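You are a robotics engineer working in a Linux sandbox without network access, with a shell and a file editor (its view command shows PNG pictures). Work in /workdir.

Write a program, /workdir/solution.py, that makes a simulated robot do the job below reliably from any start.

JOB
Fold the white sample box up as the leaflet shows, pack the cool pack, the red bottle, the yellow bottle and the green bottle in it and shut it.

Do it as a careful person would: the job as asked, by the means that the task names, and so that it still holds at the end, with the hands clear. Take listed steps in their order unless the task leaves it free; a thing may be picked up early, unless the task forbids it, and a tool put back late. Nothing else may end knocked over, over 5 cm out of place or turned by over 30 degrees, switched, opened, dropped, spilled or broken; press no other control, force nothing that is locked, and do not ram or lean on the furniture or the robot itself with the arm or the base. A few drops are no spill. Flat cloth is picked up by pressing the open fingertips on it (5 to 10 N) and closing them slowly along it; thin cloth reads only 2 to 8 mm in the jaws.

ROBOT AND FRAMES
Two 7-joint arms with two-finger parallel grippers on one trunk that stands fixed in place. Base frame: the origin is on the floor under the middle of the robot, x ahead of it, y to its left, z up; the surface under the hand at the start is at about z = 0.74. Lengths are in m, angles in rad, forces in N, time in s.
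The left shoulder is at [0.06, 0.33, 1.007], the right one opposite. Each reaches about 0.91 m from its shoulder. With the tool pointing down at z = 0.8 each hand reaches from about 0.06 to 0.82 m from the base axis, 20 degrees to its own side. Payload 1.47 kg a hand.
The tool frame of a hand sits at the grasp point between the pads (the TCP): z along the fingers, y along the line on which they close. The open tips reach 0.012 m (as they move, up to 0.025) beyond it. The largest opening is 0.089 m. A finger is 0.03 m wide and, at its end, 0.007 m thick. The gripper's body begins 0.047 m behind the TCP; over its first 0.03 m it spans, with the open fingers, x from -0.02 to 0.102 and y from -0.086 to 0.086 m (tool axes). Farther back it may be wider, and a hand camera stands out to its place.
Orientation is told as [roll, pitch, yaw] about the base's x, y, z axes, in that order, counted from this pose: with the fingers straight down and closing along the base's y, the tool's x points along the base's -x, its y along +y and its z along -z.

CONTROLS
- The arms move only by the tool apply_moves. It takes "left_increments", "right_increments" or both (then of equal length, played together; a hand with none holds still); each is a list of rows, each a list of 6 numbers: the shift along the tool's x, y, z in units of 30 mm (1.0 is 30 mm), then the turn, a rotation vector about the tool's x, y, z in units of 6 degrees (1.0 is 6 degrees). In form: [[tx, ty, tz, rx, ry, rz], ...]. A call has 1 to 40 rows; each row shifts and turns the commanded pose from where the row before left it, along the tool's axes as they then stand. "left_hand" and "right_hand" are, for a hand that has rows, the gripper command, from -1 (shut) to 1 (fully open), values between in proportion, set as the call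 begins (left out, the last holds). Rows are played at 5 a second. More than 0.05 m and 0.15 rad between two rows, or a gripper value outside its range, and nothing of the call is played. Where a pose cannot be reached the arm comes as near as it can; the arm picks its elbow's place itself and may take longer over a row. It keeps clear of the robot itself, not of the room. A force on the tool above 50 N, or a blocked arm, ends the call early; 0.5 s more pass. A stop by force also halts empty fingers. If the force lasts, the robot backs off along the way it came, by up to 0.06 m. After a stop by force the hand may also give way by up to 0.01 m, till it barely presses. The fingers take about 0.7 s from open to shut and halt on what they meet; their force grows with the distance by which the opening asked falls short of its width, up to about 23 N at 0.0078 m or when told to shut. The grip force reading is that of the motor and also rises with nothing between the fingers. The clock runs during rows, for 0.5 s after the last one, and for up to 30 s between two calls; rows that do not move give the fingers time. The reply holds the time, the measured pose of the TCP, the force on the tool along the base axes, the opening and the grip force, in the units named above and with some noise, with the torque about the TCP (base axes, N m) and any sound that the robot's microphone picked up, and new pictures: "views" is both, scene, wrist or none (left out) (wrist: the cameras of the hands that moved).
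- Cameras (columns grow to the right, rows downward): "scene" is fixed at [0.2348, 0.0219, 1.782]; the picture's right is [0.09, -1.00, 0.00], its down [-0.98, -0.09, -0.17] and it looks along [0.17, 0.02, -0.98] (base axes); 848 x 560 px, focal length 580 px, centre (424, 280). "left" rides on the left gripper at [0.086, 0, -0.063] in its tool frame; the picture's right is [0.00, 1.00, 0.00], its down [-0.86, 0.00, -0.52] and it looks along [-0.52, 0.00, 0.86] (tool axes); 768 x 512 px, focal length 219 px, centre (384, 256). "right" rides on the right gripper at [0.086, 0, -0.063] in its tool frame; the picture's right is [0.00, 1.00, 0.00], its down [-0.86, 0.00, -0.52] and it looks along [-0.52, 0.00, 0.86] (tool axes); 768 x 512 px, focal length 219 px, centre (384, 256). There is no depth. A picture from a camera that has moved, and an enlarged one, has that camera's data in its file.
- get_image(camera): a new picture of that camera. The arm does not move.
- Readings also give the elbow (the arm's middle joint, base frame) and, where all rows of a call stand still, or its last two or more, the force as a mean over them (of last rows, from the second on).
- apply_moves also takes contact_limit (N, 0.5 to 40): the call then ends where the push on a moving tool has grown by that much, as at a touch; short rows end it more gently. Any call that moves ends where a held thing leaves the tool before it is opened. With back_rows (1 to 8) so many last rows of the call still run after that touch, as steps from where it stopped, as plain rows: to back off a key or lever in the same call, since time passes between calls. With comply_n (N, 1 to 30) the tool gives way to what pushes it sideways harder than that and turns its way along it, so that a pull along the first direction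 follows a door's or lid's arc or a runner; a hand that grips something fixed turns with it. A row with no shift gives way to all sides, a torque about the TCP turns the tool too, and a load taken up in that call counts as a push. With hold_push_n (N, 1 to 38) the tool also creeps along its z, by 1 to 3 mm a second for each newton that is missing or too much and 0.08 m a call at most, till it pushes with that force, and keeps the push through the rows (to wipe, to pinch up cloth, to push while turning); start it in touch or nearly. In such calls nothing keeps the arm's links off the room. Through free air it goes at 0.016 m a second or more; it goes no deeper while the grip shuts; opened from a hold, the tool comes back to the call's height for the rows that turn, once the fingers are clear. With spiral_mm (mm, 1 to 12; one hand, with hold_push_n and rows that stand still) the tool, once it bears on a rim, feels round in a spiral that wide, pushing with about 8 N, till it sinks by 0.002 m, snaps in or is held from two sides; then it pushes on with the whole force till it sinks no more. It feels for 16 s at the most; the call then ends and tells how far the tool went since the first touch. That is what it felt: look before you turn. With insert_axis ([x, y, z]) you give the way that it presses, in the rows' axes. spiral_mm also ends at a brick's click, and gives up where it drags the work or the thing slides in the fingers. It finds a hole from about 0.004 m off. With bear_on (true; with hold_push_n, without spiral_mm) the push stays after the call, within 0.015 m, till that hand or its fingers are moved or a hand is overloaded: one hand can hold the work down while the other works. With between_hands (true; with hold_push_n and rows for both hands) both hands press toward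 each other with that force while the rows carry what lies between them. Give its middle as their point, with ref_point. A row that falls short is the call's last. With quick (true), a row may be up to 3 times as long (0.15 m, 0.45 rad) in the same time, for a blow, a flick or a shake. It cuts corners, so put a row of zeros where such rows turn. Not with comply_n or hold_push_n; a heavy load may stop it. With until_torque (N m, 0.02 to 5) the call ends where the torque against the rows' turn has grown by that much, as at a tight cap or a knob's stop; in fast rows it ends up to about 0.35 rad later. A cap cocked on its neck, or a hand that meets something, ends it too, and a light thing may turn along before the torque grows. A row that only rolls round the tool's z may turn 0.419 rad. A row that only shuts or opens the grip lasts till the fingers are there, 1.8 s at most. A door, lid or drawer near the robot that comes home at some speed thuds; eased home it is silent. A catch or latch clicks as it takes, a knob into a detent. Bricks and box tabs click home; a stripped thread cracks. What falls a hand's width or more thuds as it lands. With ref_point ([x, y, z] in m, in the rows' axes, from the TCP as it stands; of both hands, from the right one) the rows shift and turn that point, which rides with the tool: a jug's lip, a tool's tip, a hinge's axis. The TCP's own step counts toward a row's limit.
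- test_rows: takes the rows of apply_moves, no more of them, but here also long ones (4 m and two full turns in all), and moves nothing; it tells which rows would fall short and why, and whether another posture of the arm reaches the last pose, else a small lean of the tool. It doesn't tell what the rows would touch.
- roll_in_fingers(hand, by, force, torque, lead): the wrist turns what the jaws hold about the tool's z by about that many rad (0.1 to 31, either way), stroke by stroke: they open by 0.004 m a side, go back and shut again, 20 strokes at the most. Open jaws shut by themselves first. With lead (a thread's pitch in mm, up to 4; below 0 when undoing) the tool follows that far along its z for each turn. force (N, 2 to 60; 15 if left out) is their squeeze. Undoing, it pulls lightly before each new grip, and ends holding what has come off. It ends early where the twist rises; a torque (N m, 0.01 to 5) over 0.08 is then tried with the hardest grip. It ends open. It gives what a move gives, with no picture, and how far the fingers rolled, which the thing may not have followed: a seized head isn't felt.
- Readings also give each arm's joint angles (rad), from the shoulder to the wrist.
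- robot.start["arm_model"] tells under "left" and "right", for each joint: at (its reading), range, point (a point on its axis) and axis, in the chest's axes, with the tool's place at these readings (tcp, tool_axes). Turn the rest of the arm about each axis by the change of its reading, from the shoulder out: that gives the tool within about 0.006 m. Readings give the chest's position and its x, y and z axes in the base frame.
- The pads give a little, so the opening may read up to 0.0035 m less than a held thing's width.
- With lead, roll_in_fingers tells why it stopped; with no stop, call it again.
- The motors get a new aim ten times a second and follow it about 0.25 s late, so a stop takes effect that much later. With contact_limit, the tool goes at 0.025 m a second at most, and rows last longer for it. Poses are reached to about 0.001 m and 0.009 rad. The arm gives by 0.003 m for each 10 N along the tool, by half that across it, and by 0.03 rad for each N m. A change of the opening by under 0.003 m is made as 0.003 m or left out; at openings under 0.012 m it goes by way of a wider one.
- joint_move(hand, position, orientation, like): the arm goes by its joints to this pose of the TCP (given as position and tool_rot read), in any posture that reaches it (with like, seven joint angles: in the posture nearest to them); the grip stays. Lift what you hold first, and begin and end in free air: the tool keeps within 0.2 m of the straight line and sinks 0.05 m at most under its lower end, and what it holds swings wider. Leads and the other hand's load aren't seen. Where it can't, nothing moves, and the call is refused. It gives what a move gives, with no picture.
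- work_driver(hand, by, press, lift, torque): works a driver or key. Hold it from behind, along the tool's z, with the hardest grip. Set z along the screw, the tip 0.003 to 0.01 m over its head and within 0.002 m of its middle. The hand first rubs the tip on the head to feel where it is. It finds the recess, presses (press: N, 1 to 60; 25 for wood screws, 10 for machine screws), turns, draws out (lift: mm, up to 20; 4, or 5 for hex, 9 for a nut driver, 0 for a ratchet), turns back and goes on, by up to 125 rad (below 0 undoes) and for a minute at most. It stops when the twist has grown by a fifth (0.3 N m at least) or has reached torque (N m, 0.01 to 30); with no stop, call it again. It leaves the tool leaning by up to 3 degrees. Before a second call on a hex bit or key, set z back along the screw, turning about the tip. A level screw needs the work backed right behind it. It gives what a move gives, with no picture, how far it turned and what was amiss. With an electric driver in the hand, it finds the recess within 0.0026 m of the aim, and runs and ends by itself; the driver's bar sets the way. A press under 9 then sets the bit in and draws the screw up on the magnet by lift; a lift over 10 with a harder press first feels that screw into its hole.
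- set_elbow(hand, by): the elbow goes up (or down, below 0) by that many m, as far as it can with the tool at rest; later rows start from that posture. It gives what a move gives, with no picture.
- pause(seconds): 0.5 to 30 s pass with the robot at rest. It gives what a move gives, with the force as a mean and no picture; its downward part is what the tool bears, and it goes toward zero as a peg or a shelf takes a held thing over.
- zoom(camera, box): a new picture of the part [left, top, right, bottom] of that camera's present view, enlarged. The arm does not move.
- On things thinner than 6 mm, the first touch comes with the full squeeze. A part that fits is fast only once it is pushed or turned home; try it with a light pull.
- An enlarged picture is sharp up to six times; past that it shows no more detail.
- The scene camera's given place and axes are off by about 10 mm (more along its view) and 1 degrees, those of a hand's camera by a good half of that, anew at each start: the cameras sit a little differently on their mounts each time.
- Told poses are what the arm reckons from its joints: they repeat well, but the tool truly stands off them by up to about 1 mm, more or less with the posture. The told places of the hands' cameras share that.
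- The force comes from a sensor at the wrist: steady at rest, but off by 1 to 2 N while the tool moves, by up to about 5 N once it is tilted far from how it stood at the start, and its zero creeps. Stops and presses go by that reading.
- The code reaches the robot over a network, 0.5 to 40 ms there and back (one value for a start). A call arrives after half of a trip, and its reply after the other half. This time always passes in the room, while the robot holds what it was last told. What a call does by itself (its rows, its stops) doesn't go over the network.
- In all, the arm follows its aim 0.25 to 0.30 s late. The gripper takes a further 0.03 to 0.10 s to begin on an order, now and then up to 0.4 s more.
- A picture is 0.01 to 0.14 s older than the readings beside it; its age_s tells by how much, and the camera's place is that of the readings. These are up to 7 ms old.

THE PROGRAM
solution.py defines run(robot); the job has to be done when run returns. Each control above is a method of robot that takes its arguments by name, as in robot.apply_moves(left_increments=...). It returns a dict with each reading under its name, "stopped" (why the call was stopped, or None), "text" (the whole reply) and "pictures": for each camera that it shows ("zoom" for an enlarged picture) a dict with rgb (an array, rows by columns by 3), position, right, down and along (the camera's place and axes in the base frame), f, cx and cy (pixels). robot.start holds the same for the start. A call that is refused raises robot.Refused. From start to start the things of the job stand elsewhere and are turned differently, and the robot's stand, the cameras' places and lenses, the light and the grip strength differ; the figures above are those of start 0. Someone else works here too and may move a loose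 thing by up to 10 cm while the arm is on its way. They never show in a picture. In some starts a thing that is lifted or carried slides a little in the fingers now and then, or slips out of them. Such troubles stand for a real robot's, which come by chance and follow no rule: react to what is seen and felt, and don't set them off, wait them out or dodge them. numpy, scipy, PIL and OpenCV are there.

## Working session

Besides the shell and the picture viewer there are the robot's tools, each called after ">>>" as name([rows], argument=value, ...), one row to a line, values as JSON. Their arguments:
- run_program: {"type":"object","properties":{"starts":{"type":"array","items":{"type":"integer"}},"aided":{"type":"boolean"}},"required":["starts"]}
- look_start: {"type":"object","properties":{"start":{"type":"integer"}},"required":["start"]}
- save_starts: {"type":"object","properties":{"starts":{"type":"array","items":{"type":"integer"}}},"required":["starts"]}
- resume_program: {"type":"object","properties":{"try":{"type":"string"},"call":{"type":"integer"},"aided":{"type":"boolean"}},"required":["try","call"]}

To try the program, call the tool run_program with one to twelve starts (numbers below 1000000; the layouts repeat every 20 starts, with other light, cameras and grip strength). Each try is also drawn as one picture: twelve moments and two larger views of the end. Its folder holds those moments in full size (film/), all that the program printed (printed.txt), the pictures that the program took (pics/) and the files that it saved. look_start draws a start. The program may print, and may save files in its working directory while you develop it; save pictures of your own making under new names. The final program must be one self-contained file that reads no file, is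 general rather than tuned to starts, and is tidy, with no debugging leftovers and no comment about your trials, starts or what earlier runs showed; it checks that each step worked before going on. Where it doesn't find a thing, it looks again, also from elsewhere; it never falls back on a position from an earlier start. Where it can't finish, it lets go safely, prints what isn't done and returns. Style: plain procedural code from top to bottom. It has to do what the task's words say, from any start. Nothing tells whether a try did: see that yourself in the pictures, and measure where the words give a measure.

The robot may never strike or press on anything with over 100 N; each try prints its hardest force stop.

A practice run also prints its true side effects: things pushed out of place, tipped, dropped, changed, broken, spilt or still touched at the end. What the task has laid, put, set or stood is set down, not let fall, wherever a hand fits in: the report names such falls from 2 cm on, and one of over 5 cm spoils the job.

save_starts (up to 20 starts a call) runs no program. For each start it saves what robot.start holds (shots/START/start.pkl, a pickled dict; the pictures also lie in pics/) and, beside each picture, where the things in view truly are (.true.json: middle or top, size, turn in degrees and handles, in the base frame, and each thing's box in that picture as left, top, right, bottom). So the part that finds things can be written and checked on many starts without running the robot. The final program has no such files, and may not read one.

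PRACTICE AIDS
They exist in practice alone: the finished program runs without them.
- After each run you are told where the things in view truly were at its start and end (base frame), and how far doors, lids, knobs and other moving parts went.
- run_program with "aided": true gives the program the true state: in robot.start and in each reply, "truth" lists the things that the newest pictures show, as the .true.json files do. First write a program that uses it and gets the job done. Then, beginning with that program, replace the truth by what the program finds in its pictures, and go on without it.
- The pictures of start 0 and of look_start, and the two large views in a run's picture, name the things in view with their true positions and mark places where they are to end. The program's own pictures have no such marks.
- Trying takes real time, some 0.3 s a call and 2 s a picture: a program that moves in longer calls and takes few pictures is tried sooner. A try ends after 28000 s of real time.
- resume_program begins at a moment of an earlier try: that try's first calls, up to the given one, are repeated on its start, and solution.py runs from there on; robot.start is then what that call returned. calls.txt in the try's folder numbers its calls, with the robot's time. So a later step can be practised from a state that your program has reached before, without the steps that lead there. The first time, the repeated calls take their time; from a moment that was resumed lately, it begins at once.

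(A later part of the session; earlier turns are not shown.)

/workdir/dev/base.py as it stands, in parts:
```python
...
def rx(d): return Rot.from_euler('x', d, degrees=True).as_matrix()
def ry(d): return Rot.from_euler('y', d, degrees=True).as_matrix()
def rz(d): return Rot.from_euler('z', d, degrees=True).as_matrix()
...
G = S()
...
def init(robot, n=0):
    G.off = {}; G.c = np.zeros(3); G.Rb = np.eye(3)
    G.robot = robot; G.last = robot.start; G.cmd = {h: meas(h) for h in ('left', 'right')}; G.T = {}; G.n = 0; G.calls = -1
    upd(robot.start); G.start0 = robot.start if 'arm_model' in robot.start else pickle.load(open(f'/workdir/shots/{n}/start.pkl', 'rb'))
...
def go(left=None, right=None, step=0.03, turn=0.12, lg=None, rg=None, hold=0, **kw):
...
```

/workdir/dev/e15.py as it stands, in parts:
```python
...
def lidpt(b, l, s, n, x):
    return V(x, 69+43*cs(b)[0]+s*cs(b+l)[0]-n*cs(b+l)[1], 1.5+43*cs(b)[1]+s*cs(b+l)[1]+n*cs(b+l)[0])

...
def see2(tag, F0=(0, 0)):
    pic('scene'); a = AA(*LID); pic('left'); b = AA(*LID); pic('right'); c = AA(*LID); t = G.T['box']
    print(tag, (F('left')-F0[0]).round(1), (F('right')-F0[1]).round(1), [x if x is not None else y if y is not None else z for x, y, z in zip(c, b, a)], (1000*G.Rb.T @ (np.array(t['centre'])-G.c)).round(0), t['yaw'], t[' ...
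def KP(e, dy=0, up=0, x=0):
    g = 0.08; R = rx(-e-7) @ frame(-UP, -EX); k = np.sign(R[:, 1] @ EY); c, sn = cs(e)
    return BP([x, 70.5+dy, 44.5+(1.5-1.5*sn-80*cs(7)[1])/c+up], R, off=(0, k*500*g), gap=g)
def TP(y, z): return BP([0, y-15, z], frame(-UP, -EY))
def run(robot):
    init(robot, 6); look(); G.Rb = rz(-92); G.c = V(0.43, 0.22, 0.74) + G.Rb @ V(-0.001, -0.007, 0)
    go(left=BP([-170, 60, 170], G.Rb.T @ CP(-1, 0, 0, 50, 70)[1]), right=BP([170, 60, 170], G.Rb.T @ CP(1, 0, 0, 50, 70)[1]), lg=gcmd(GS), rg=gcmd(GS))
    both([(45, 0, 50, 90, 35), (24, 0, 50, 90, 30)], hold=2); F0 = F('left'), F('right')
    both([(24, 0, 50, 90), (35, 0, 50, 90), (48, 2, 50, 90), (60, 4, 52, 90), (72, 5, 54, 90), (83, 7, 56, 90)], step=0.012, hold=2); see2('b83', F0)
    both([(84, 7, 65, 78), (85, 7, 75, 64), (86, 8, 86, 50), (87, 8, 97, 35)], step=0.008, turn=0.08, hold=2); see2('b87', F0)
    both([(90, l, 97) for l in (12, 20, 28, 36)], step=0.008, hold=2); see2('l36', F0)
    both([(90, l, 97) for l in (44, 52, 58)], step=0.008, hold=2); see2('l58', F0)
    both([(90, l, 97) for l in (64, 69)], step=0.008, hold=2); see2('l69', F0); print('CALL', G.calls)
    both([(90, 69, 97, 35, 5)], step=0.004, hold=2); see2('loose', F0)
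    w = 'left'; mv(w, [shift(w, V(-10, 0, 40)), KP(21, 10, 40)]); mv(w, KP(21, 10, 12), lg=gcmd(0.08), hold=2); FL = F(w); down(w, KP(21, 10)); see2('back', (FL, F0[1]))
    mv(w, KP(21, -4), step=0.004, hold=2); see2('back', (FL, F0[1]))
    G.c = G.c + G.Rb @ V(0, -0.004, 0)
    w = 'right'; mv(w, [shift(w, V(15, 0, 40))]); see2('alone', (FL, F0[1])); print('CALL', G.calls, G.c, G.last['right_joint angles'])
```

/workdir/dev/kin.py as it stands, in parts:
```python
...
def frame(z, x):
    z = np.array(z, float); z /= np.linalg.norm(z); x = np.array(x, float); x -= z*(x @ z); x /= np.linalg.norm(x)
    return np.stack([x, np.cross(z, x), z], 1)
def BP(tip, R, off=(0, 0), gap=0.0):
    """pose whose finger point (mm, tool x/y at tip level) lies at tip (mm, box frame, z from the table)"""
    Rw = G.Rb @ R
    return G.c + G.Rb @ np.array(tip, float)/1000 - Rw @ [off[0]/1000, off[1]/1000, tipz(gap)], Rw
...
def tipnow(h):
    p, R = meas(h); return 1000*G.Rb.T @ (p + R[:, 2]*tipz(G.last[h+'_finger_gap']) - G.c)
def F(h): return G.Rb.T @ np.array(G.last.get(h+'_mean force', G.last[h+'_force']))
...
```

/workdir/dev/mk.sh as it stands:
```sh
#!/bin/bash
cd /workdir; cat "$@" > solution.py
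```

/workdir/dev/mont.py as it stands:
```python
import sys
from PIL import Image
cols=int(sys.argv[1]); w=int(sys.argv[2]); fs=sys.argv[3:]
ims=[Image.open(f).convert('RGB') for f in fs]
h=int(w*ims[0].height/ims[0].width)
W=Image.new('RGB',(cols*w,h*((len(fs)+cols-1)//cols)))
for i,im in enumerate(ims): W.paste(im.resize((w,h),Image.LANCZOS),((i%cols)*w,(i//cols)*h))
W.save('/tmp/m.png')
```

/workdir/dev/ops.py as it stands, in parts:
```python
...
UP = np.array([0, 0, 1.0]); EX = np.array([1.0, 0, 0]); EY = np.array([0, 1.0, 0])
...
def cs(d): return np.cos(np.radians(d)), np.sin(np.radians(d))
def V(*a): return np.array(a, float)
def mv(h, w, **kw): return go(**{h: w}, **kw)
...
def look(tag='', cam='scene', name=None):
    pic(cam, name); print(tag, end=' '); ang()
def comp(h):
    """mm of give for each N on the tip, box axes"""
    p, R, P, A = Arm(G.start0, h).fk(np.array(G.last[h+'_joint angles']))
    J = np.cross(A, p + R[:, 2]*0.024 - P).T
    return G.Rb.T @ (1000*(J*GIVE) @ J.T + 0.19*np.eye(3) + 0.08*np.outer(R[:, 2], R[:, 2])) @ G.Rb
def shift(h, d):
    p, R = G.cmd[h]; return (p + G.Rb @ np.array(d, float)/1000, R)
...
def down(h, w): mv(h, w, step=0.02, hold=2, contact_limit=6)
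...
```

View /tmp/m.png

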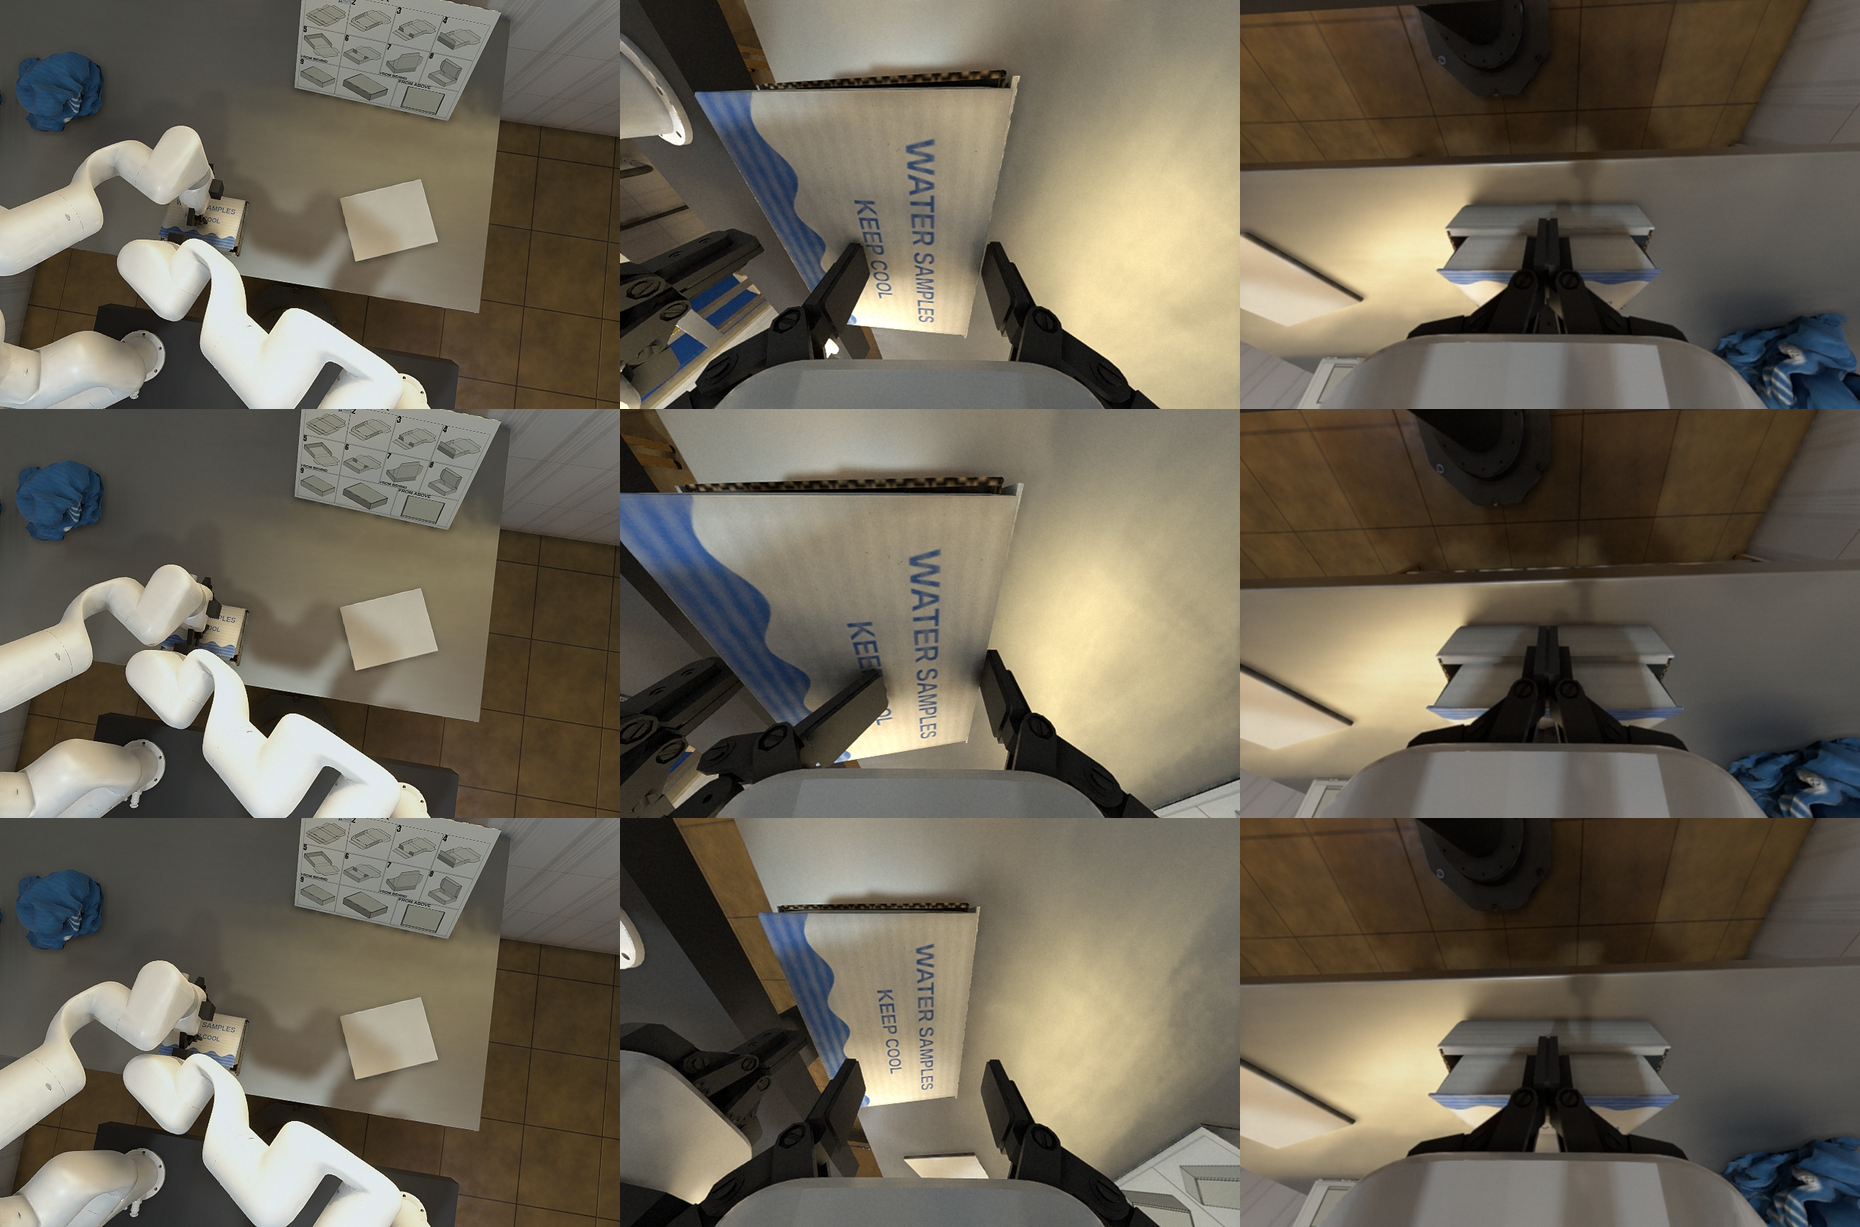

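```bash
cd /workdir; python3 - <<'E'
s=open('dev/e15.py').read()
s=s[:s.index('def run')]
s+='''
def run(robot):
    init(robot, 6); look(); G.Rb = rz(-92); G.c = V(0.417, 0.2214, 0.74); w = 'right'; F0 = (0, F(w))
    mv('left', [shift('left', V(0, 8, 10)), shift('left', V(0, 25, 50)), shift('left', V(-180, 25, 80))]); see2('left off', F0)
    mv(w, [TP(-80, 90), TP(-28, 90)]); down(w, TP(-28, 70)); F0 = (0, F(w))
    for z in (60, 54, 49):
        mv(w, TP(-28, z), step=0.004, hold=2); see2('z%d' % z, F0)
    mv(w, BP(V(0, -43, 46)-comp(w) @ UP*12, frame(-UP, -EY)), step=0.003, hold=3); see2('press', F0); print(tipnow(w)); print('CALL', G.calls)
    mv(w, TP(-28, 48), step=0.004); mv(w, TP(-28, 100)); see2('free', F0)
    robot.pause(seconds=20); see2('later', F0)
'''
open('dev/e16.py','w').write(s)
E
dev/mk.sh dev/base.py dev/kin.py dev/ops.py dev/e16.py
```

```text
(no output)
```

>>> resume_program(try="runs/038_start6", call=362, aided=true)

```text
start 6: the program crashed; ended at 505 s after 7 calls; force stops 0; side effects: lab box lid is still touched; picture: runs/039_start6/film.png
truly, at the start (base frame, m): white sample box middle [0.473, 0.152, 0.741], turned -4.0 degrees; cool pack middle [0.52, -0.296, 0.758], turned -68.0 degrees; white sample box inside top [0.473, 0.154, 0.743], turned -4.0 degrees; red bottle middle [0.421, -0.214, 0.763], turned -68.0 degrees; yellow bottle middle [0.477, -0.191, 0.763], turned -68.0 degrees; green bottle middle [0.532, -0.168, 0.763], turned -68.0 degrees; white sample board middle [0.497, -0.24, 0.744], turned -68.0 degrees; white sample box front wall middle [0.466, 0.061, 0.741], turned to -0.0 degrees (shut 90.0, open 0.0); white sample box left side middle [0.355, 0.16, 0.741], turned to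 0.0 degrees (shut 90.0, open 0.0); white sample box wall top middle [0.465, 0.037, 0.741], turned to -0.0 degrees (shut 90.0, open 0.0); white sample box back wall middle [0.479, 0.243, 0.741], turned to -0.0 degrees (shut 90.0, open 0.0); white sample box left front ear middle [0.349, 0.067, 0.741], turned to -0.0 degrees (shut 90.0, open 0.0); white sample box inner wall middle [0.463, 0.012, 0.741], turned to 0.0 degrees (shut 90.0, open 0.0); white sample box left back ear middle [0.361, 0.25, 0.741], turned to 0.0 degrees (shut 90.0, open 0.0); white sample box right side middle [0.591, 0.144, 0.741], turned to 0.0 degrees (shut 90.0, open 0.0); white sample box right front ear middle [0.584, 0.051, 0.741], turned to -0.0 degrees (shut 90.0, open 0.0)
truly, at the end (base frame, m): white sample box lid flap middle [0.361, 0.223, 0.801], turned to 87.5 degrees (shut 90.0, open 0.0); white sample box wall top middle [0.351, 0.223, 0.785], turned to 85.5 degrees (shut 90.0, open 0.0); white sample box lid middle [0.428, 0.221, 0.801], turned to 79.4 degrees (shut 90.0, open 0.0); white sample box inner wall middle [0.355, 0.223, 0.764], turned to 93.5 degrees (shut 90.0, open 0.0); white sample box front wall middle [0.348, 0.223, 0.763], turned to 89.3 degrees (shut 90.0, open 0.0); white sample box right lid wing middle [0.419, 0.129, 0.786], turned to 86.8 degrees (shut 90.0, open 0.0); white sample box left lid wing middle [0.423, 0.315, 0.786], turned to 86.7 degrees (shut 90.0, open 0.0); white sample box right side middle [0.415, 0.125, 0.763], turned to 88.8 degrees (shut 90.0, open 0.0); white sample box left side middle [0.42, 0.319, 0.763], turned to 88.8 degrees (shut 90.0, open 0.0); white sample box back wall middle [0.488, 0.22, 0.763], turned to 85.4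 degrees (shut 90.0, open 0.0); white sample box left back ear middle [0.485, 0.293, 0.763], turned to 89.1 degrees (shut 90.0, open 0.0); blue work t-shirt middle [0.705, 0.668, 0.784], its own corners (two of the hem, then the upper outer ends) [[0.799, 0.677, 0.745], [0.694, 0.649, 0.742], [0.785, 0.797, 0.752], [0.774, 0.608, 0.741]], the middle of its top edge [0.594, 0.7, 0.745], 12% lying open
truly, parts that move: white sample box front wall turns from 90 (shut) to 0 (open) degrees: -0 at the start, -0 to 89.3 on the way, 89.3 at the end; white sample box left side turns from 90 (shut) to 0 (open) degrees: 0 at the start, 0 to 88.8 on the way, 88.8 at the end; white sample box wall top turns from 90 (shut) to 0 (open) degrees: -0 at the start, -0 to 85.5 on the way, 85.5 at the end; white sample box back wall turns from 90 (shut) to 0 (open) degrees: -0 at the start, -0 to 90.6 on the way, 85.4 at the end; white sample box left front ear turns from 90 (shut) to 0 (open) degrees: -0 at the start, -0 to -0 on the way, -0 at the end; white sample box inner wall turns from 90 (shut) to 0 (open) degrees: 0 at the start, 0 to 93.5 on the way, 93.5 at the end; white sample box left back ear turns from 90 (shut) to 0 (open) degrees: 0 at the start, 0 to 91.1 on the way, 89.1 at the end; white sample box right side turns from 90 (shut) to 0 (open) degrees: 0 at the start, 0 to 88.8 on the way, 88.8 at the end
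     {'lid': 75.8, 'back wall': 88.7, 'lid flap': 91.7, 'wall top': 85.5, 'front wall': 89.3, 'inner wall': 93.5, 'left back ear': 91.1, 'right lid wing': 86.7, 'left lid wing': 86.7, 'right side': 88.8, 'left side': 88.8} [417. 222. 741.] -91.0 0 t 499 call 1
left off [-0.1  0.5  0.1] [-0.2 -0.  -0.3] [88.7, 75.9, 86.7, 86.7, 91.7] [-1. -0.  1.] -91.0 0 5
STOP stopped in row 2 (right hand): the force on the tool changed by as much as was asked; the commanded pose now lies on the row's line, as far along as the tool got
Traceback (most recent call last):
  File "solution.py", line 379, in run
    mv(w, [TP(-80, 90), TP(-28, 90)]); down(w, TP(-28, 70)); F0 = (0, F(w))
                                       ~~~~^^^^^^^^^^^^^^^^
  File "solution.py", line 184, in down
    def down(h, w): mv(h, w, step=0.02, hold=2, contact_limit=6)
                    ~~^^^^^^^^^^^^^^^^^^^^^^^^^^^^^^^^^^^^^^^^^^
  File "solution.py", line 161, in mv
    def mv(h, w, **kw): return go(**{h: w}, **kw)
                               ~~^^^^^^^^^^^^^^^^
  File "solution.py", line 59, in go
    if 'left the tool' not in r['stopped']: raise RuntimeError('stopped')
                                            ^^^^^^^^^^^^^^^^^^^^^^^^^^^^^
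RuntimeError: stopped
```

```bash
cd /workdir; sed -i 's/down(w, TP(-28, 70)); F0/F0/; s/for z in (60, 54, 49)/for z in (72, 64, 56, 49)/' dev/e16.py; dev/mk.sh dev/base.py dev/kin.py dev/ops.py dev/e16.py
```

```text
(no output)
```

>>> resume_program(try="runs/038_start6", call=362, aided=true)

```text
start 6: the program crashed; ended at 511 s after 23 calls; force stops 1, the hardest at 53 N; side effects: lab box lid is still touched; picture: runs/040_start6/film.png
truly, at the start (base frame, m): white sample box middle [0.473, 0.152, 0.741], turned -4.0 degrees; cool pack middle [0.52, -0.296, 0.758], turned -68.0 degrees; white sample box inside top [0.473, 0.154, 0.743], turned -4.0 degrees; red bottle middle [0.421, -0.214, 0.763], turned -68.0 degrees; yellow bottle middle [0.477, -0.191, 0.763], turned -68.0 degrees; green bottle middle [0.532, -0.168, 0.763], turned -68.0 degrees; white sample board middle [0.497, -0.24, 0.744], turned -68.0 degrees; white sample box front wall middle [0.466, 0.061, 0.741], turned to -0.0 degrees (shut 90.0, open 0.0); white sample box left side middle [0.355, 0.16, 0.741], turned to 0.0 degrees (shut 90.0, open 0.0); white sample box wall top middle [0.465, 0.037, 0.741], turned to -0.0 degrees (shut 90.0, open 0.0); white sample box back wall middle [0.479, 0.243, 0.741], turned to -0.0 degrees (shut 90.0, open 0.0); white sample box left front ear middle [0.349, 0.067, 0.741], turned to -0.0 degrees (shut 90.0, open 0.0); white sample box inner wall middle [0.463, 0.012, 0.741], turned to 0.0 degrees (shut 90.0, open 0.0); white sample box left back ear middle [0.361, 0.25, 0.741], turned to 0.0 degrees (shut 90.0, open 0.0); white sample box right side middle [0.591, 0.144, 0.741], turned to 0.0 degrees (shut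 90.0, open 0.0); white sample box right front ear middle [0.584, 0.051, 0.741], turned to -0.0 degrees (shut 90.0, open 0.0)
truly, at the end (base frame, m): white sample box lid flap middle [0.362, 0.227, 0.8], turned to 87.5 degrees (shut 90.0, open 0.0); white sample box wall top middle [0.353, 0.227, 0.784], turned to 94.9 degrees (shut 90.0, open 0.0); white sample box lid middle [0.429, 0.225, 0.801], turned to 79.9 degrees (shut 90.0, open 0.0); white sample box inner wall middle [0.357, 0.227, 0.763], turned to 84.1 degrees (shut 90.0, open 0.0); white sample box front wall middle [0.349, 0.227, 0.763], turned to 89.3 degrees (shut 90.0, open 0.0); white sample box right lid wing middle [0.42, 0.133, 0.786], turned to 87.3 degrees (shut 90.0, open 0.0); white sample box left lid wing middle [0.425, 0.318, 0.786], turned to 87.2 degrees (shut 90.0, open 0.0); white sample box right side middle [0.416, 0.129, 0.763], turned to 89.6 degrees (shut 90.0, open 0.0); white sample box left side middle [0.421, 0.322, 0.763], turned to 89.6 degrees (shut 90.0, open 0.0); white sample box back wall middle [0.49, 0.224, 0.763], turned to 85.4 degrees (shut 90.0, open 0.0); white sample box left back ear middle [0.486, 0.296, 0.763], turned to 89.2 degrees (shut 90.0, open 0.0); blue work t-shirt middle [0.705, 0.668, 0.784], its own corners (two of the hem, then the upper outer ends) [[0.799, 0.677, 0.745], [0.694, 0.649, 0.742], [0.785, 0.797, 0.752], [0.774, 0.608, 0.741]], the middle of its top edge [0.594, 0.7, 0.745], 12% lying open
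truly, parts that move: white sample box front wall turns from 90 (shut) to 0 (open) degrees: -0 at the start, -0 to 89.3 on the way, 89.3 at the end; white sample box left side turns from 90 (shut) to 0 (open) degrees: 0 at the start, 0 to 89.6 on the way, 89.6 at the end; white sample box wall top turns from 90 (shut) to 0 (open) degrees: -0 at the start, -0 to 94.9 on the way, 94.9 at the end; white sample box back wall turns from 90 (shut) to 0 (open) degrees: -0 at the start, -0 to 88.7 on the way, 85.4 at the end; white sample box left front ear turns from 90 (shut) to 0 (open) degrees: -0 at the start, -0 to -0 on the way, -0 at the end; white sample box inner wall turns from 90 (shut) to 0 (open) degrees: 0 at the start, 0 to 93.5 on the way, 84.1 at the end; white sample box left back ear turns from 90 (shut) to 0 (open) degrees: 0 at the start, 0 to 91.1 on the way, 89.2 at the end; white sample box right side turns from 90 (shut) to 0 (open) degrees: 0 at the start, 0 to 89.6 on the way, 89.6 at the end
     {'lid': 75.8, 'back wall': 88.7, 'lid flap': 91.7, 'wall top': 85.5, 'front wall': 89.3, 'inner wall': 93.5, 'left back ear': 91.1, 'right lid wing': 86.7, 'left lid wing': 86.7, 'right side': 88.8, 'left side': 88.8} [417. 222. 741.] -91.0 0 t 499 call 1
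left off [0.1 0.3 0.3] [-0.2  0.1 -0.3] [88.7, 75.8, 86.7, 86.7, 91.7] [-1. -0.  1.] -91.0 0 5
z72 [0.1 0.2 0.3] [3.6 0.4 9.7] [85.4, 79.5, 86.7, 86.8, 87.4] [-1. -0.  1.] -91.0 0 10
z64 [0.1 0.2 0.3] [ 8.5 -1.6 20.2] [85.3, 79.7, 86.7, 86.8, 87.3] [-1. -0.  1.] -91.0 0 14
z56 [0.1 0.3 0.3] [11.  -3.1 29.2] [85.3, 79.9, 86.9, 86.9, 87.2] [-1. -0.  1.] -91.0 0 18
z49 [0.  0.3 0.2] [11.2 -4.1 37.4] [85.2, 80.1, 87.1, 87.1, 87.2] [-1. -0.  1.] -91.0 0 22
STOP stopped in row 5 (right hand): the force on the tool passed its limit at 53 N (the readings are from after the stop); the commanded pose is now the measured one
Traceback (most recent call last):
  File "solution.py", line 382, in run
    mv(w, BP(V(0, -43, 46)-comp(w) @ UP*12, frame(-UP, -EY)), step=0.003, hold=3); see2('press', F0); print(tipnow(w)); print('CALL', G.calls)
    ~~^^^^^^^^^^^^^^^^^^^^^^^^^^^^^^^^^^^^^^^^^^^^^^^^^^^^^^^^^^^^^^^^^^^^^^^^^^^
  File "solution.py", line 161, in mv
    def mv(h, w, **kw): return go(**{h: w}, **kw)
                               ~~^^^^^^^^^^^^^^^^
  File "solution.py", line 59, in go
    if 'left the tool' not in r['stopped']: raise RuntimeError('stopped')
                                            ^^^^^^^^^^^^^^^^^^^^^^^^^^^^^
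RuntimeError: stopped
```

```bash
cd /workdir; python3 - <<'E'
s=open('dev/e15.py').read()
s=s[:s.index('def run')]
s+='''
def TQ(p): return BP(p, rx(15) @ frame(-UP, -EY), off=(-15, 0))
def flappt(e, th, r): return lidpt(90, 90-e, 128.3+r*cs(th)[0]+1.5*cs(th)[1], r*cs(th)[1]-1.5*cs(th)[0], 0)
def run(robot):
    init(robot, 6); look(); G.Rb = rz(-92); G.c = V(0.417, 0.2214, 0.74); w = 'right'; k = V(0, 3.5, 0)
    mv(w, [BP([120, -90, 110], frame(-UP, V(-1, 0.3, 0))), TQ(V(0, -95, 100))], rg=-1); down(w, TQ(V(0, -92, 72))); F0 = (F('left')*0, F(w)); see2('front', F0)
    mv(w, [TQ(V(0, -78, 72))] + [TQ(flappt(22, th, 22)+k) for th in (80, 92, 105)], step=0.004, hold=2); see2('tuck', F0); print(tipnow(w))
    for ee in ((20, 18), (16, 14), (13, 11.5)):
        go(left=[KP(e, 0.5, -2.5) for e in ee], right=[TQ(flappt(e, 105, 21)+k) for e in ee], step=0.004, hold=2); see2('e%d' % ee[-1], F0)
    mv(w, [TQ(V(0, -70, 52)), TQ(V(0, -80, 85))], step=0.01); see2('off', F0); print('CALL', G.calls)
    mv('left', [shift('left', V(0, 4, 12)), shift('left', V(0, 25, 50)), shift('left', V(-180, 25, 80))]); see2('left off', F0)
    mv(w, [TP(-28, 90)]); F0 = (0, F(w))
    try: mv(w, TP(-28, 35), contact_limit=14, hold=2)
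    except RuntimeError: pass
    see2('press', F0); print(tipnow(w))
    mv(w, TP(-28, 100), step=0.01); see2('free', F0)
    robot.pause(seconds=20); see2('later', F0)
'''
open('dev/e16.py','w').write(s)
E
dev/mk.sh dev/base.py dev/kin.py dev/ops.py dev/e16.py
```

```text
(no output)
```

>>> resume_program(try="runs/037_start6", call=340, aided=true)

```text
start 6: the program ran to its end; ended at 528 s after 43 calls; force stops 0; side effects: none; picture: runs/041_start6/film.png
truly, at the start (base frame, m): white sample box middle [0.473, 0.152, 0.741], turned -4.0 degrees; cool pack middle [0.52, -0.296, 0.758], turned -68.0 degrees; white sample box inside top [0.473, 0.154, 0.743], turned -4.0 degrees; red bottle middle [0.421, -0.214, 0.763], turned -68.0 degrees; yellow bottle middle [0.477, -0.191, 0.763], turned -68.0 degrees; green bottle middle [0.532, -0.168, 0.763], turned -68.0 degrees; white sample board middle [0.497, -0.24, 0.744], turned -68.0 degrees; white sample box front wall middle [0.466, 0.061, 0.741], turned to -0.0 degrees (shut 90.0, open 0.0); white sample box left side middle [0.355, 0.16, 0.741], turned to 0.0 degrees (shut 90.0, open 0.0); white sample box wall top middle [0.465, 0.037, 0.741], turned to -0.0 degrees (shut 90.0, open 0.0); white sample box back wall middle [0.479, 0.243, 0.741], turned to -0.0 degrees (shut 90.0, open 0.0); white sample box left front ear middle [0.349, 0.067, 0.741], turned to -0.0 degrees (shut 90.0, open 0.0); white sample box inner wall middle [0.463, 0.012, 0.741], turned to 0.0 degrees (shut 90.0, open 0.0); white sample box left back ear middle [0.361, 0.25, 0.741], turned to 0.0 degrees (shut 90.0, open 0.0); white sample box right side middle [0.591, 0.144, 0.741], turned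 to 0.0 degrees (shut 90.0, open 0.0); white sample box right front ear middle [0.584, 0.051, 0.741], turned to -0.0 degrees (shut 90.0, open 0.0)
truly, at the end (base frame, m): white sample box lid middle [0.424, 0.222, 0.798], turned to 80.1 degrees (shut 90.0, open 0.0); white sample box lid flap middle [0.359, 0.223, 0.795], turned to 92.8 degrees (shut 90.0, open 0.0); white sample box back wall middle [0.486, 0.22, 0.763], turned to 87.3 degrees (shut 90.0, open 0.0); white sample box wall top middle [0.35, 0.223, 0.785], turned to 85.5 degrees (shut 90.0, open 0.0); white sample box inner wall middle [0.354, 0.223, 0.764], turned to 93.5 degrees (shut 90.0, open 0.0); white sample box left back ear middle [0.483, 0.293, 0.763], turned to 89.3 degrees (shut 90.0, open 0.0); white sample box front wall middle [0.346, 0.223, 0.763], turned to 89.3 degrees (shut 90.0, open 0.0); white sample box right lid wing middle [0.416, 0.129, 0.783], turned to 86.8 degrees (shut 90.0, open 0.0); white sample box left lid wing middle [0.42, 0.315, 0.783], turned to 86.8 degrees (shut 90.0, open 0.0); white sample box left front ear middle [0.351, 0.293, 0.764], turned to 89.5 degrees (shut 90.0, open 0.0); white sample box right side middle [0.414, 0.125, 0.763], turned to 88.8 degrees (shut 90.0, open 0.0); white sample box left side middle [0.418, 0.319, 0.763], turned to 88.8 degrees (shut 90.0, open 0.0)
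truly, parts that move: white sample box front wall turns from 90 (shut) to 0 (open) degrees: -0 at the start, -0 to 89.3 on the way, 89.3 at the end; white sample box left side turns from 90 (shut) to 0 (open) degrees: 0 at the start, 0 to 88.8 on the way, 88.8 at the end; white sample box wall top turns from 90 (shut) to 0 (open) degrees: -0 at the start, -0 to 85.5 on the way, 85.5 at the end; white sample box back wall turns from 90 (shut) to 0 (open) degrees: -0 at the start, -0 to 90.6 on the way, 87.3 at the end; white sample box left front ear turns from 90 (shut) to 0 (open) degrees: -0 at the start, -0 to 89.5 on the way, 89.5 at the end; white sample box inner wall turns from 90 (shut) to 0 (open) degrees: 0 at the start, 0 to 93.5 on the way, 93.5 at the end; white sample box left back ear turns from 90 (shut) to 0 (open) degrees: 0 at the start, 0 to 91.1 on the way, 89.3 at the end; white sample box right side turns from 90 (shut) to 0 (open) degrees: 0 at the start, 0 to 88.8 on the way, 88.8 at the end
     {'lid': 66.3, 'back wall': 90.6, 'right lid wing': 86.5, 'right back ear': 91.0, 'left back ear': 91.1, 'left lid wing': 86.5, 'right side': 88.8, 'lid flap': 54.8, 'wall top': 85.5, 'inner wall': 93.5, 'left side': 88.8, 'front wall': 89.3} [417. 222. 741.] -91.0 0 t 481 call 1
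front [-0.1  2.2  1.2] [0. 0. 0.] [90.6, 66.6, 86.5, 86.5, 54.8] [-1. -0.  1.] -91.0 0 6
tuck [-0.1  3.5  8.8] [-0.2 -5.  -0.1] [83.5, 69.9, 86.4, 86.4, 88.2] [0. 1. 1.] -91.0 0 10
[  0.1411 -70.3548  63.0352]
e18 [-0.5  3.4 14.3] [-1.  -4.5 -0.1] [84.1, 72.6, 86.5, 86.5, 88.6] [0. 1. 1.] -91.0 0 14
e14 [-0.   3.9  7.4] [ 0.2 -3.3 -1.6] [86.3, 78.2, 86.7, 86.7, 96.8] [0. 1. 1.] -91.0 0 18
e11 [0.5 4.  5.8] [ 1.  -3.6  1.1] [87.1, 80.0, 86.8, 86.8, 96.9] [0. 1. 1.] -91.0 0 22
off [0.5 3.7 5.2] [ 0.4  0.  -0.1] [87.3, 80.1, 86.8, 86.8, 92.8] [0. 1. 1.] -91.0 0 26
CALL 26
STOP stopped in row 3 (left hand): the held thing left the tool; the commanded pose is now the measured one
left off [0.3 0.2 0.1] [0.2 0.1 0. ] [87.3, 80.1, 86.8, 86.8, 92.8] [-1. -1.  1.] -91.0 0 30
STOP stopped in row 2 (right hand): the force on the tool changed by as much as was asked (hand on the other arm); the commanded pose now lies on the row's line, as far along as the tool got
press [-0.3  0.6 -0.6] [ 0.1 -1.1  1.1] [87.3, 80.1, 86.8, 86.8, 92.8] [-1. -1.  1.] -91.0 0 35
[ -4.4412 -41.2146  80.7015]
free [-0.   0.3  0.3] [-0.1 -0.5  0. ] [87.3, 80.1, 86.8, 86.8, 92.8] [-1. -1.  1.] -91.0 0 39
later [-0.   0.3  0.3] [-0.1 -0.5  0. ] [87.3, 80.1, 86.8, 86.8, 92.8] [-1. -1.  1.] -91.0 0 42
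```

```bash
cd /workdir; python3 - <<'E'
s=open('dev/e16.py').read()
s=s[:s.index('def run')]
s+='''
def run(robot):
    init(robot, 6); look(); G.Rb = rz(-92); G.c = V(0.416, 0.2214, 0.74); w = 'right'; F0 = (0, F(w))
    mv('left', [shift('left', V(0, 25, 50)), shift('left', V(-200, 25, 80))]); see2('left off', F0)
    mv(w, [TP(-28, 90)]); F0 = (0, F(w))
    for z in (62, 54, 35):
        try: mv(w, TP(-28, z), contact_limit=14, hold=2)
        except RuntimeError: pass
        see2('press', F0); print(tipnow(w))
    mv(w, TP(-28, 100), step=0.01); see2('free', F0)
    robot.pause(seconds=20); see2('later', F0)
    mv(w, BP([150, -60, 130], ry(25) @ frame(-UP, -EX))); see2('later', F0)
'''
open('dev/e17.py','w').write(s)
E
dev/mk.sh dev/base.py dev/kin.py dev/ops.py dev/e17.py
```

```text
(no output)
```

>>> resume_program(try="runs/041_start6", call=370, aided=true)

```text
start 6: the program ran to its end; ended at 539 s after 30 calls; force stops 0; side effects: none; picture: runs/042_start6/film.png
truly, at the start (base frame, m): white sample box middle [0.473, 0.152, 0.741], turned -4.0 degrees; cool pack middle [0.52, -0.296, 0.758], turned -68.0 degrees; white sample box inside top [0.473, 0.154, 0.743], turned -4.0 degrees; red bottle middle [0.421, -0.214, 0.763], turned -68.0 degrees; yellow bottle middle [0.477, -0.191, 0.763], turned -68.0 degrees; green bottle middle [0.532, -0.168, 0.763], turned -68.0 degrees; white sample board middle [0.497, -0.24, 0.744], turned -68.0 degrees; white sample box front wall middle [0.466, 0.061, 0.741], turned to -0.0 degrees (shut 90.0, open 0.0); white sample box left side middle [0.355, 0.16, 0.741], turned to 0.0 degrees (shut 90.0, open 0.0); white sample box wall top middle [0.465, 0.037, 0.741], turned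 to -0.0 degrees (shut 90.0, open 0.0); white sample box back wall middle [0.479, 0.243, 0.741], turned to -0.0 degrees (shut 90.0, open 0.0); white sample box left front ear middle [0.349, 0.067, 0.741], turned to -0.0 degrees (shut 90.0, open 0.0); white sample box inner wall middle [0.463, 0.012, 0.741], turned to 0.0 degrees (shut 90.0, open 0.0); white sample box left back ear middle [0.361, 0.25, 0.741], turned to 0.0 degrees (shut 90.0, open 0.0); white sample box right side middle [0.591, 0.144, 0.741], turned to 0.0 degrees (shut 90.0, open 0.0); white sample box right front ear middle [0.584, 0.051, 0.741], turned to -0.0 degrees (shut 90.0, open 0.0)
truly, at the end (base frame, m): white sample box middle [0.416, 0.222, 0.741], turned -91.0 degrees; white sample box inside top [0.418, 0.222, 0.743], turned -91.0 degrees; white sample box right side middle [0.414, 0.125, 0.763], turned to 89.7 degrees (shut 90.0, open 0.0); white sample box right lid wing middle [0.419, 0.129, 0.765], turned to 87.5 degrees (shut 90.0, open 0.0); white sample box wall top middle [0.35, 0.223, 0.785], turned to 85.6 degrees (shut 90.0, open 0.0); white sample box left back ear middle [0.483, 0.293, 0.763], turned to 89.5 degrees (shut 90.0, open 0.0); white sample box inner wall middle [0.354, 0.223, 0.764], turned to 93.5 degrees (shut 90.0, open 0.0); white sample box left lid wing middle [0.423, 0.314, 0.765], turned to 87.5 degrees (shut 90.0, open 0.0); white sample box front wall middle [0.346, 0.223, 0.763], turned to 89.3 degrees (shut 90.0, open 0.0); white sample box left side middle [0.418, 0.318, 0.763], turned to 89.7 degrees (shut 90.0, open 0.0); white sample box lid middle [0.423, 0.222, 0.781], turned to 95.7 degrees (shut 90.0, open 0.0); white sample box lid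 flap middle [0.358, 0.223, 0.761], turned to 83.7 degrees (shut 90.0, open 0.0); white sample box back wall middle [0.486, 0.22, 0.763], turned to 87.2 degrees (shut 90.0, open 0.0); blue work t-shirt middle [0.705, 0.668, 0.784], its own corners (two of the hem, then the upper outer ends) [[0.799, 0.677, 0.745], [0.694, 0.649, 0.742], [0.785, 0.797, 0.752], [0.774, 0.608, 0.741]], the middle of its top edge [0.594, 0.7, 0.745], 12% lying open; white sample board middle [0.497, -0.24, 0.744], turned -68.0 degrees
truly, parts that move: white sample box front wall turns from 90 (shut) to 0 (open) degrees: -0 at the start, -0 to 89.3 on the way, 89.3 at the end; white sample box left side turns from 90 (shut) to 0 (open) degrees: 0 at the start, 0 to 89.7 on the way, 89.7 at the end; white sample box wall top turns from 90 (shut) to 0 (open) degrees: -0 at the start, -0 to 85.6 on the way, 85.6 at the end; white sample box back wall turns from 90 (shut) to 0 (open) degrees: -0 at the start, -0 to 90.6 on the way, 87.2 at the end; white sample box left front ear turns from 90 (shut) to 0 (open) degrees: -0 at the start, -0 to -0 on the way, -0 at the end; white sample box inner wall turns from 90 (shut) to 0 (open) degrees: 0 at the start, 0 to 93.5 on the way, 93.5 at the end; white sample box left back ear turns from 90 (shut) to 0 (open) degrees: 0 at the start, 0 to 91.1 on the way, 89.5 at the end; white sample box right side turns from 90 (shut) to 0 (open) degrees: 0 at the start, 0 to 89.7 on the way, 89.7 at the end
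     {'lid flap': 92.8, 'lid': 80.1, 'wall top': 85.5, 'back wall': 87.3, 'front wall': 89.3, 'inner wall': 93.5, 'left back ear': 89.3, 'right lid wing': 86.8, 'left lid wing': 86.8, 'right side': 88.8, 'left side': 88.8} [416. 222. 741.] -91.0 0 t 503 call 1
left off [0.1 0.5 0.4] [ 0.  -0.1 -0.2] [87.3, 80.1, 86.8, 86.8, 92.8] [-1. -0.  1.] -91.0 0 5
press [0.2 0.8 0.1] [ 0.  -1.2  2.4] [86.3, 86.0, 87.0, 87.0, 90.4] [-1. -0.  1.] -91.0 0 10
[ -0.5359 -43.4162  63.1815]
press [0.1 0.8 0.1] [ 0.2 -1.1  2.3] [86.7, 89.5, 87.1, 87.1, 88.9] [-1. -0.  1.] -91.0 0 14
[ -0.1842 -43.5055  54.5815]
press [0.1 0.8 0.2] [ 3.  -2.8  9. ] [87.2, 95.7, 87.5, 87.5, 83.7] [-1. -0.  1.] -91.0 0 18
[ -0.4811 -43.4156  40.5816]
free [0.2 0.7 0.2] [ 0.4  0.  -0.1] [87.2, 95.7, 87.5, 87.5, 83.7] [-1. -0.  1.] -91.0 0 22
later [0.2 0.7 0.2] [ 0.4  0.  -0.1] [87.2, 95.7, 87.5, 87.5, 83.7] [-1. -0.  1.] -91.0 0 25
later [-0.   0.8  0.2] [0.1 0.1 0.4] [87.2, 95.7, 87.5, 87.5, 83.7] [-1. -0.  1.] -91.0 0 29
```

```bash
cd /workdir; R=runs/042_start6; python3 dev/mont.py 2 800 $(ls $R/pics/*.png | tail -3) runs/003_start7/z1.png; ls runs/003_start7
```

```text
calls.txt
film
film.png
pics
printed.txt
solution.py
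z0.png
z1.png
z10.png
z2.png
z3.png
z4.png
z5.png
z6.png
z7.png
z8.png
z9.png
```

View /tmp/m.png

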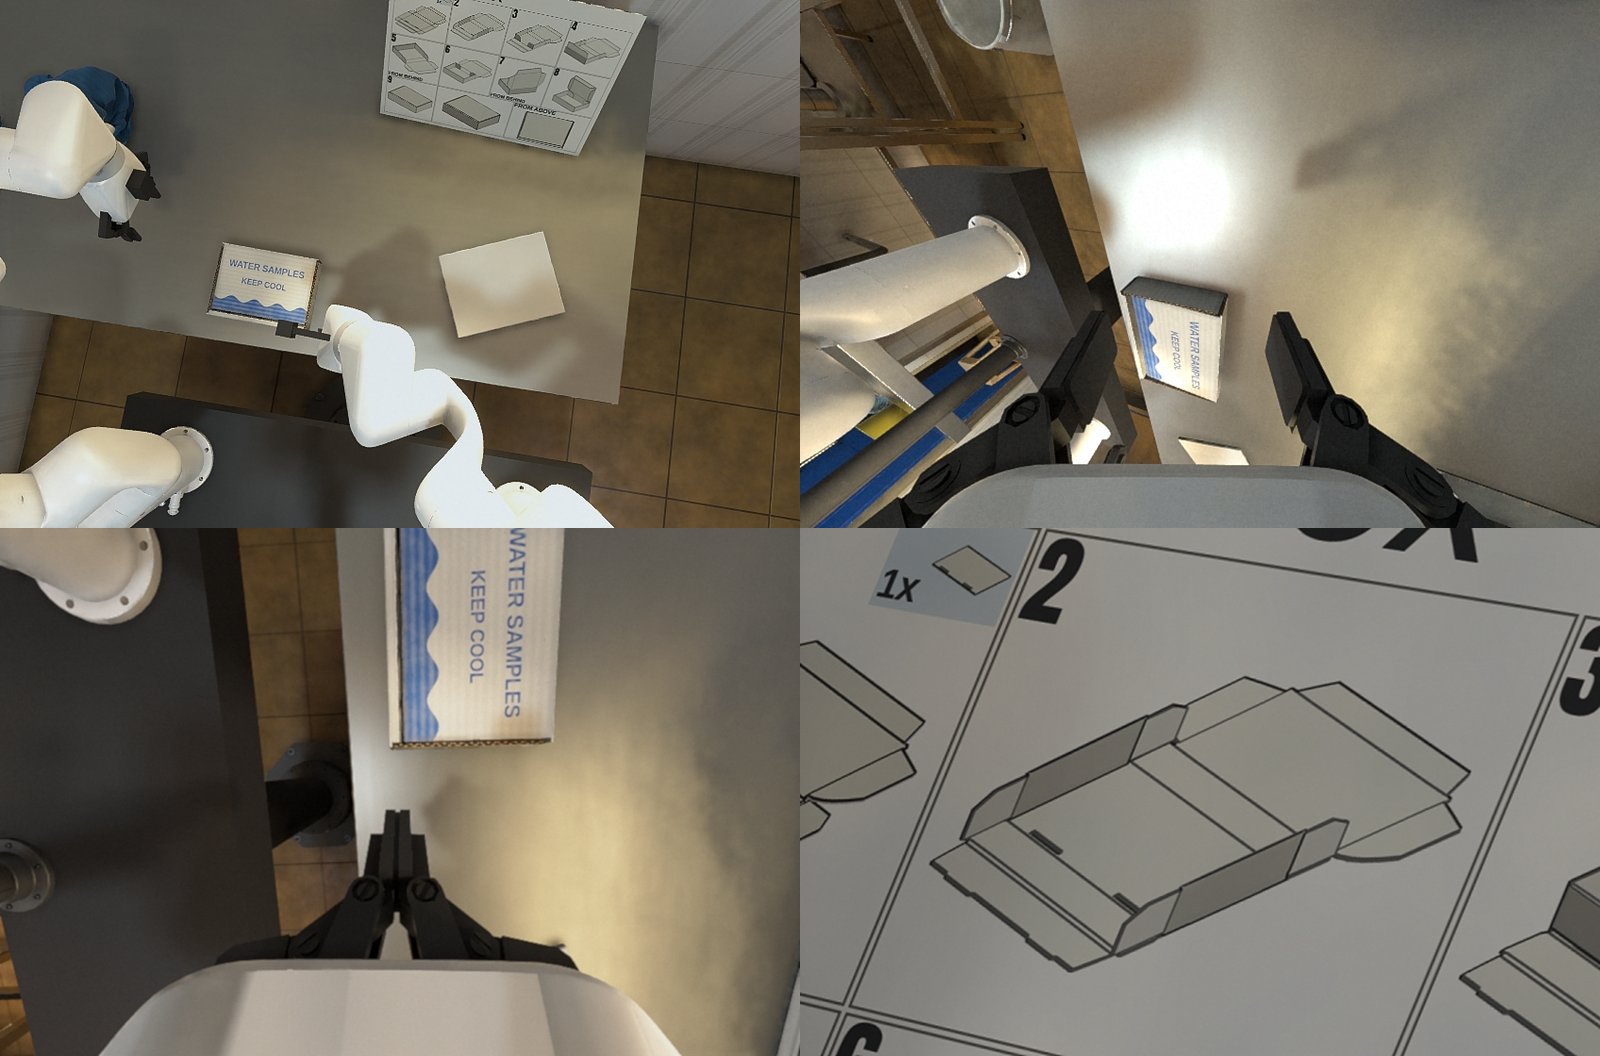

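```bash
cd /workdir; ls shots/3 shots/3/pics; python3 dev/mont.py 3 640 $(for i in 0 3 4 5 10 11 12 17 18; do ls shots/$i/pics/*left.png; done)
```

```text
shots/3:
pics
start.pkl

shots/3/pics:
000_left.json
000_left.png
000_left.true.json
000_right.json
000_right.png
000_right.true.json
000_scene.json
000_scene.png
000_scene.true.json
```

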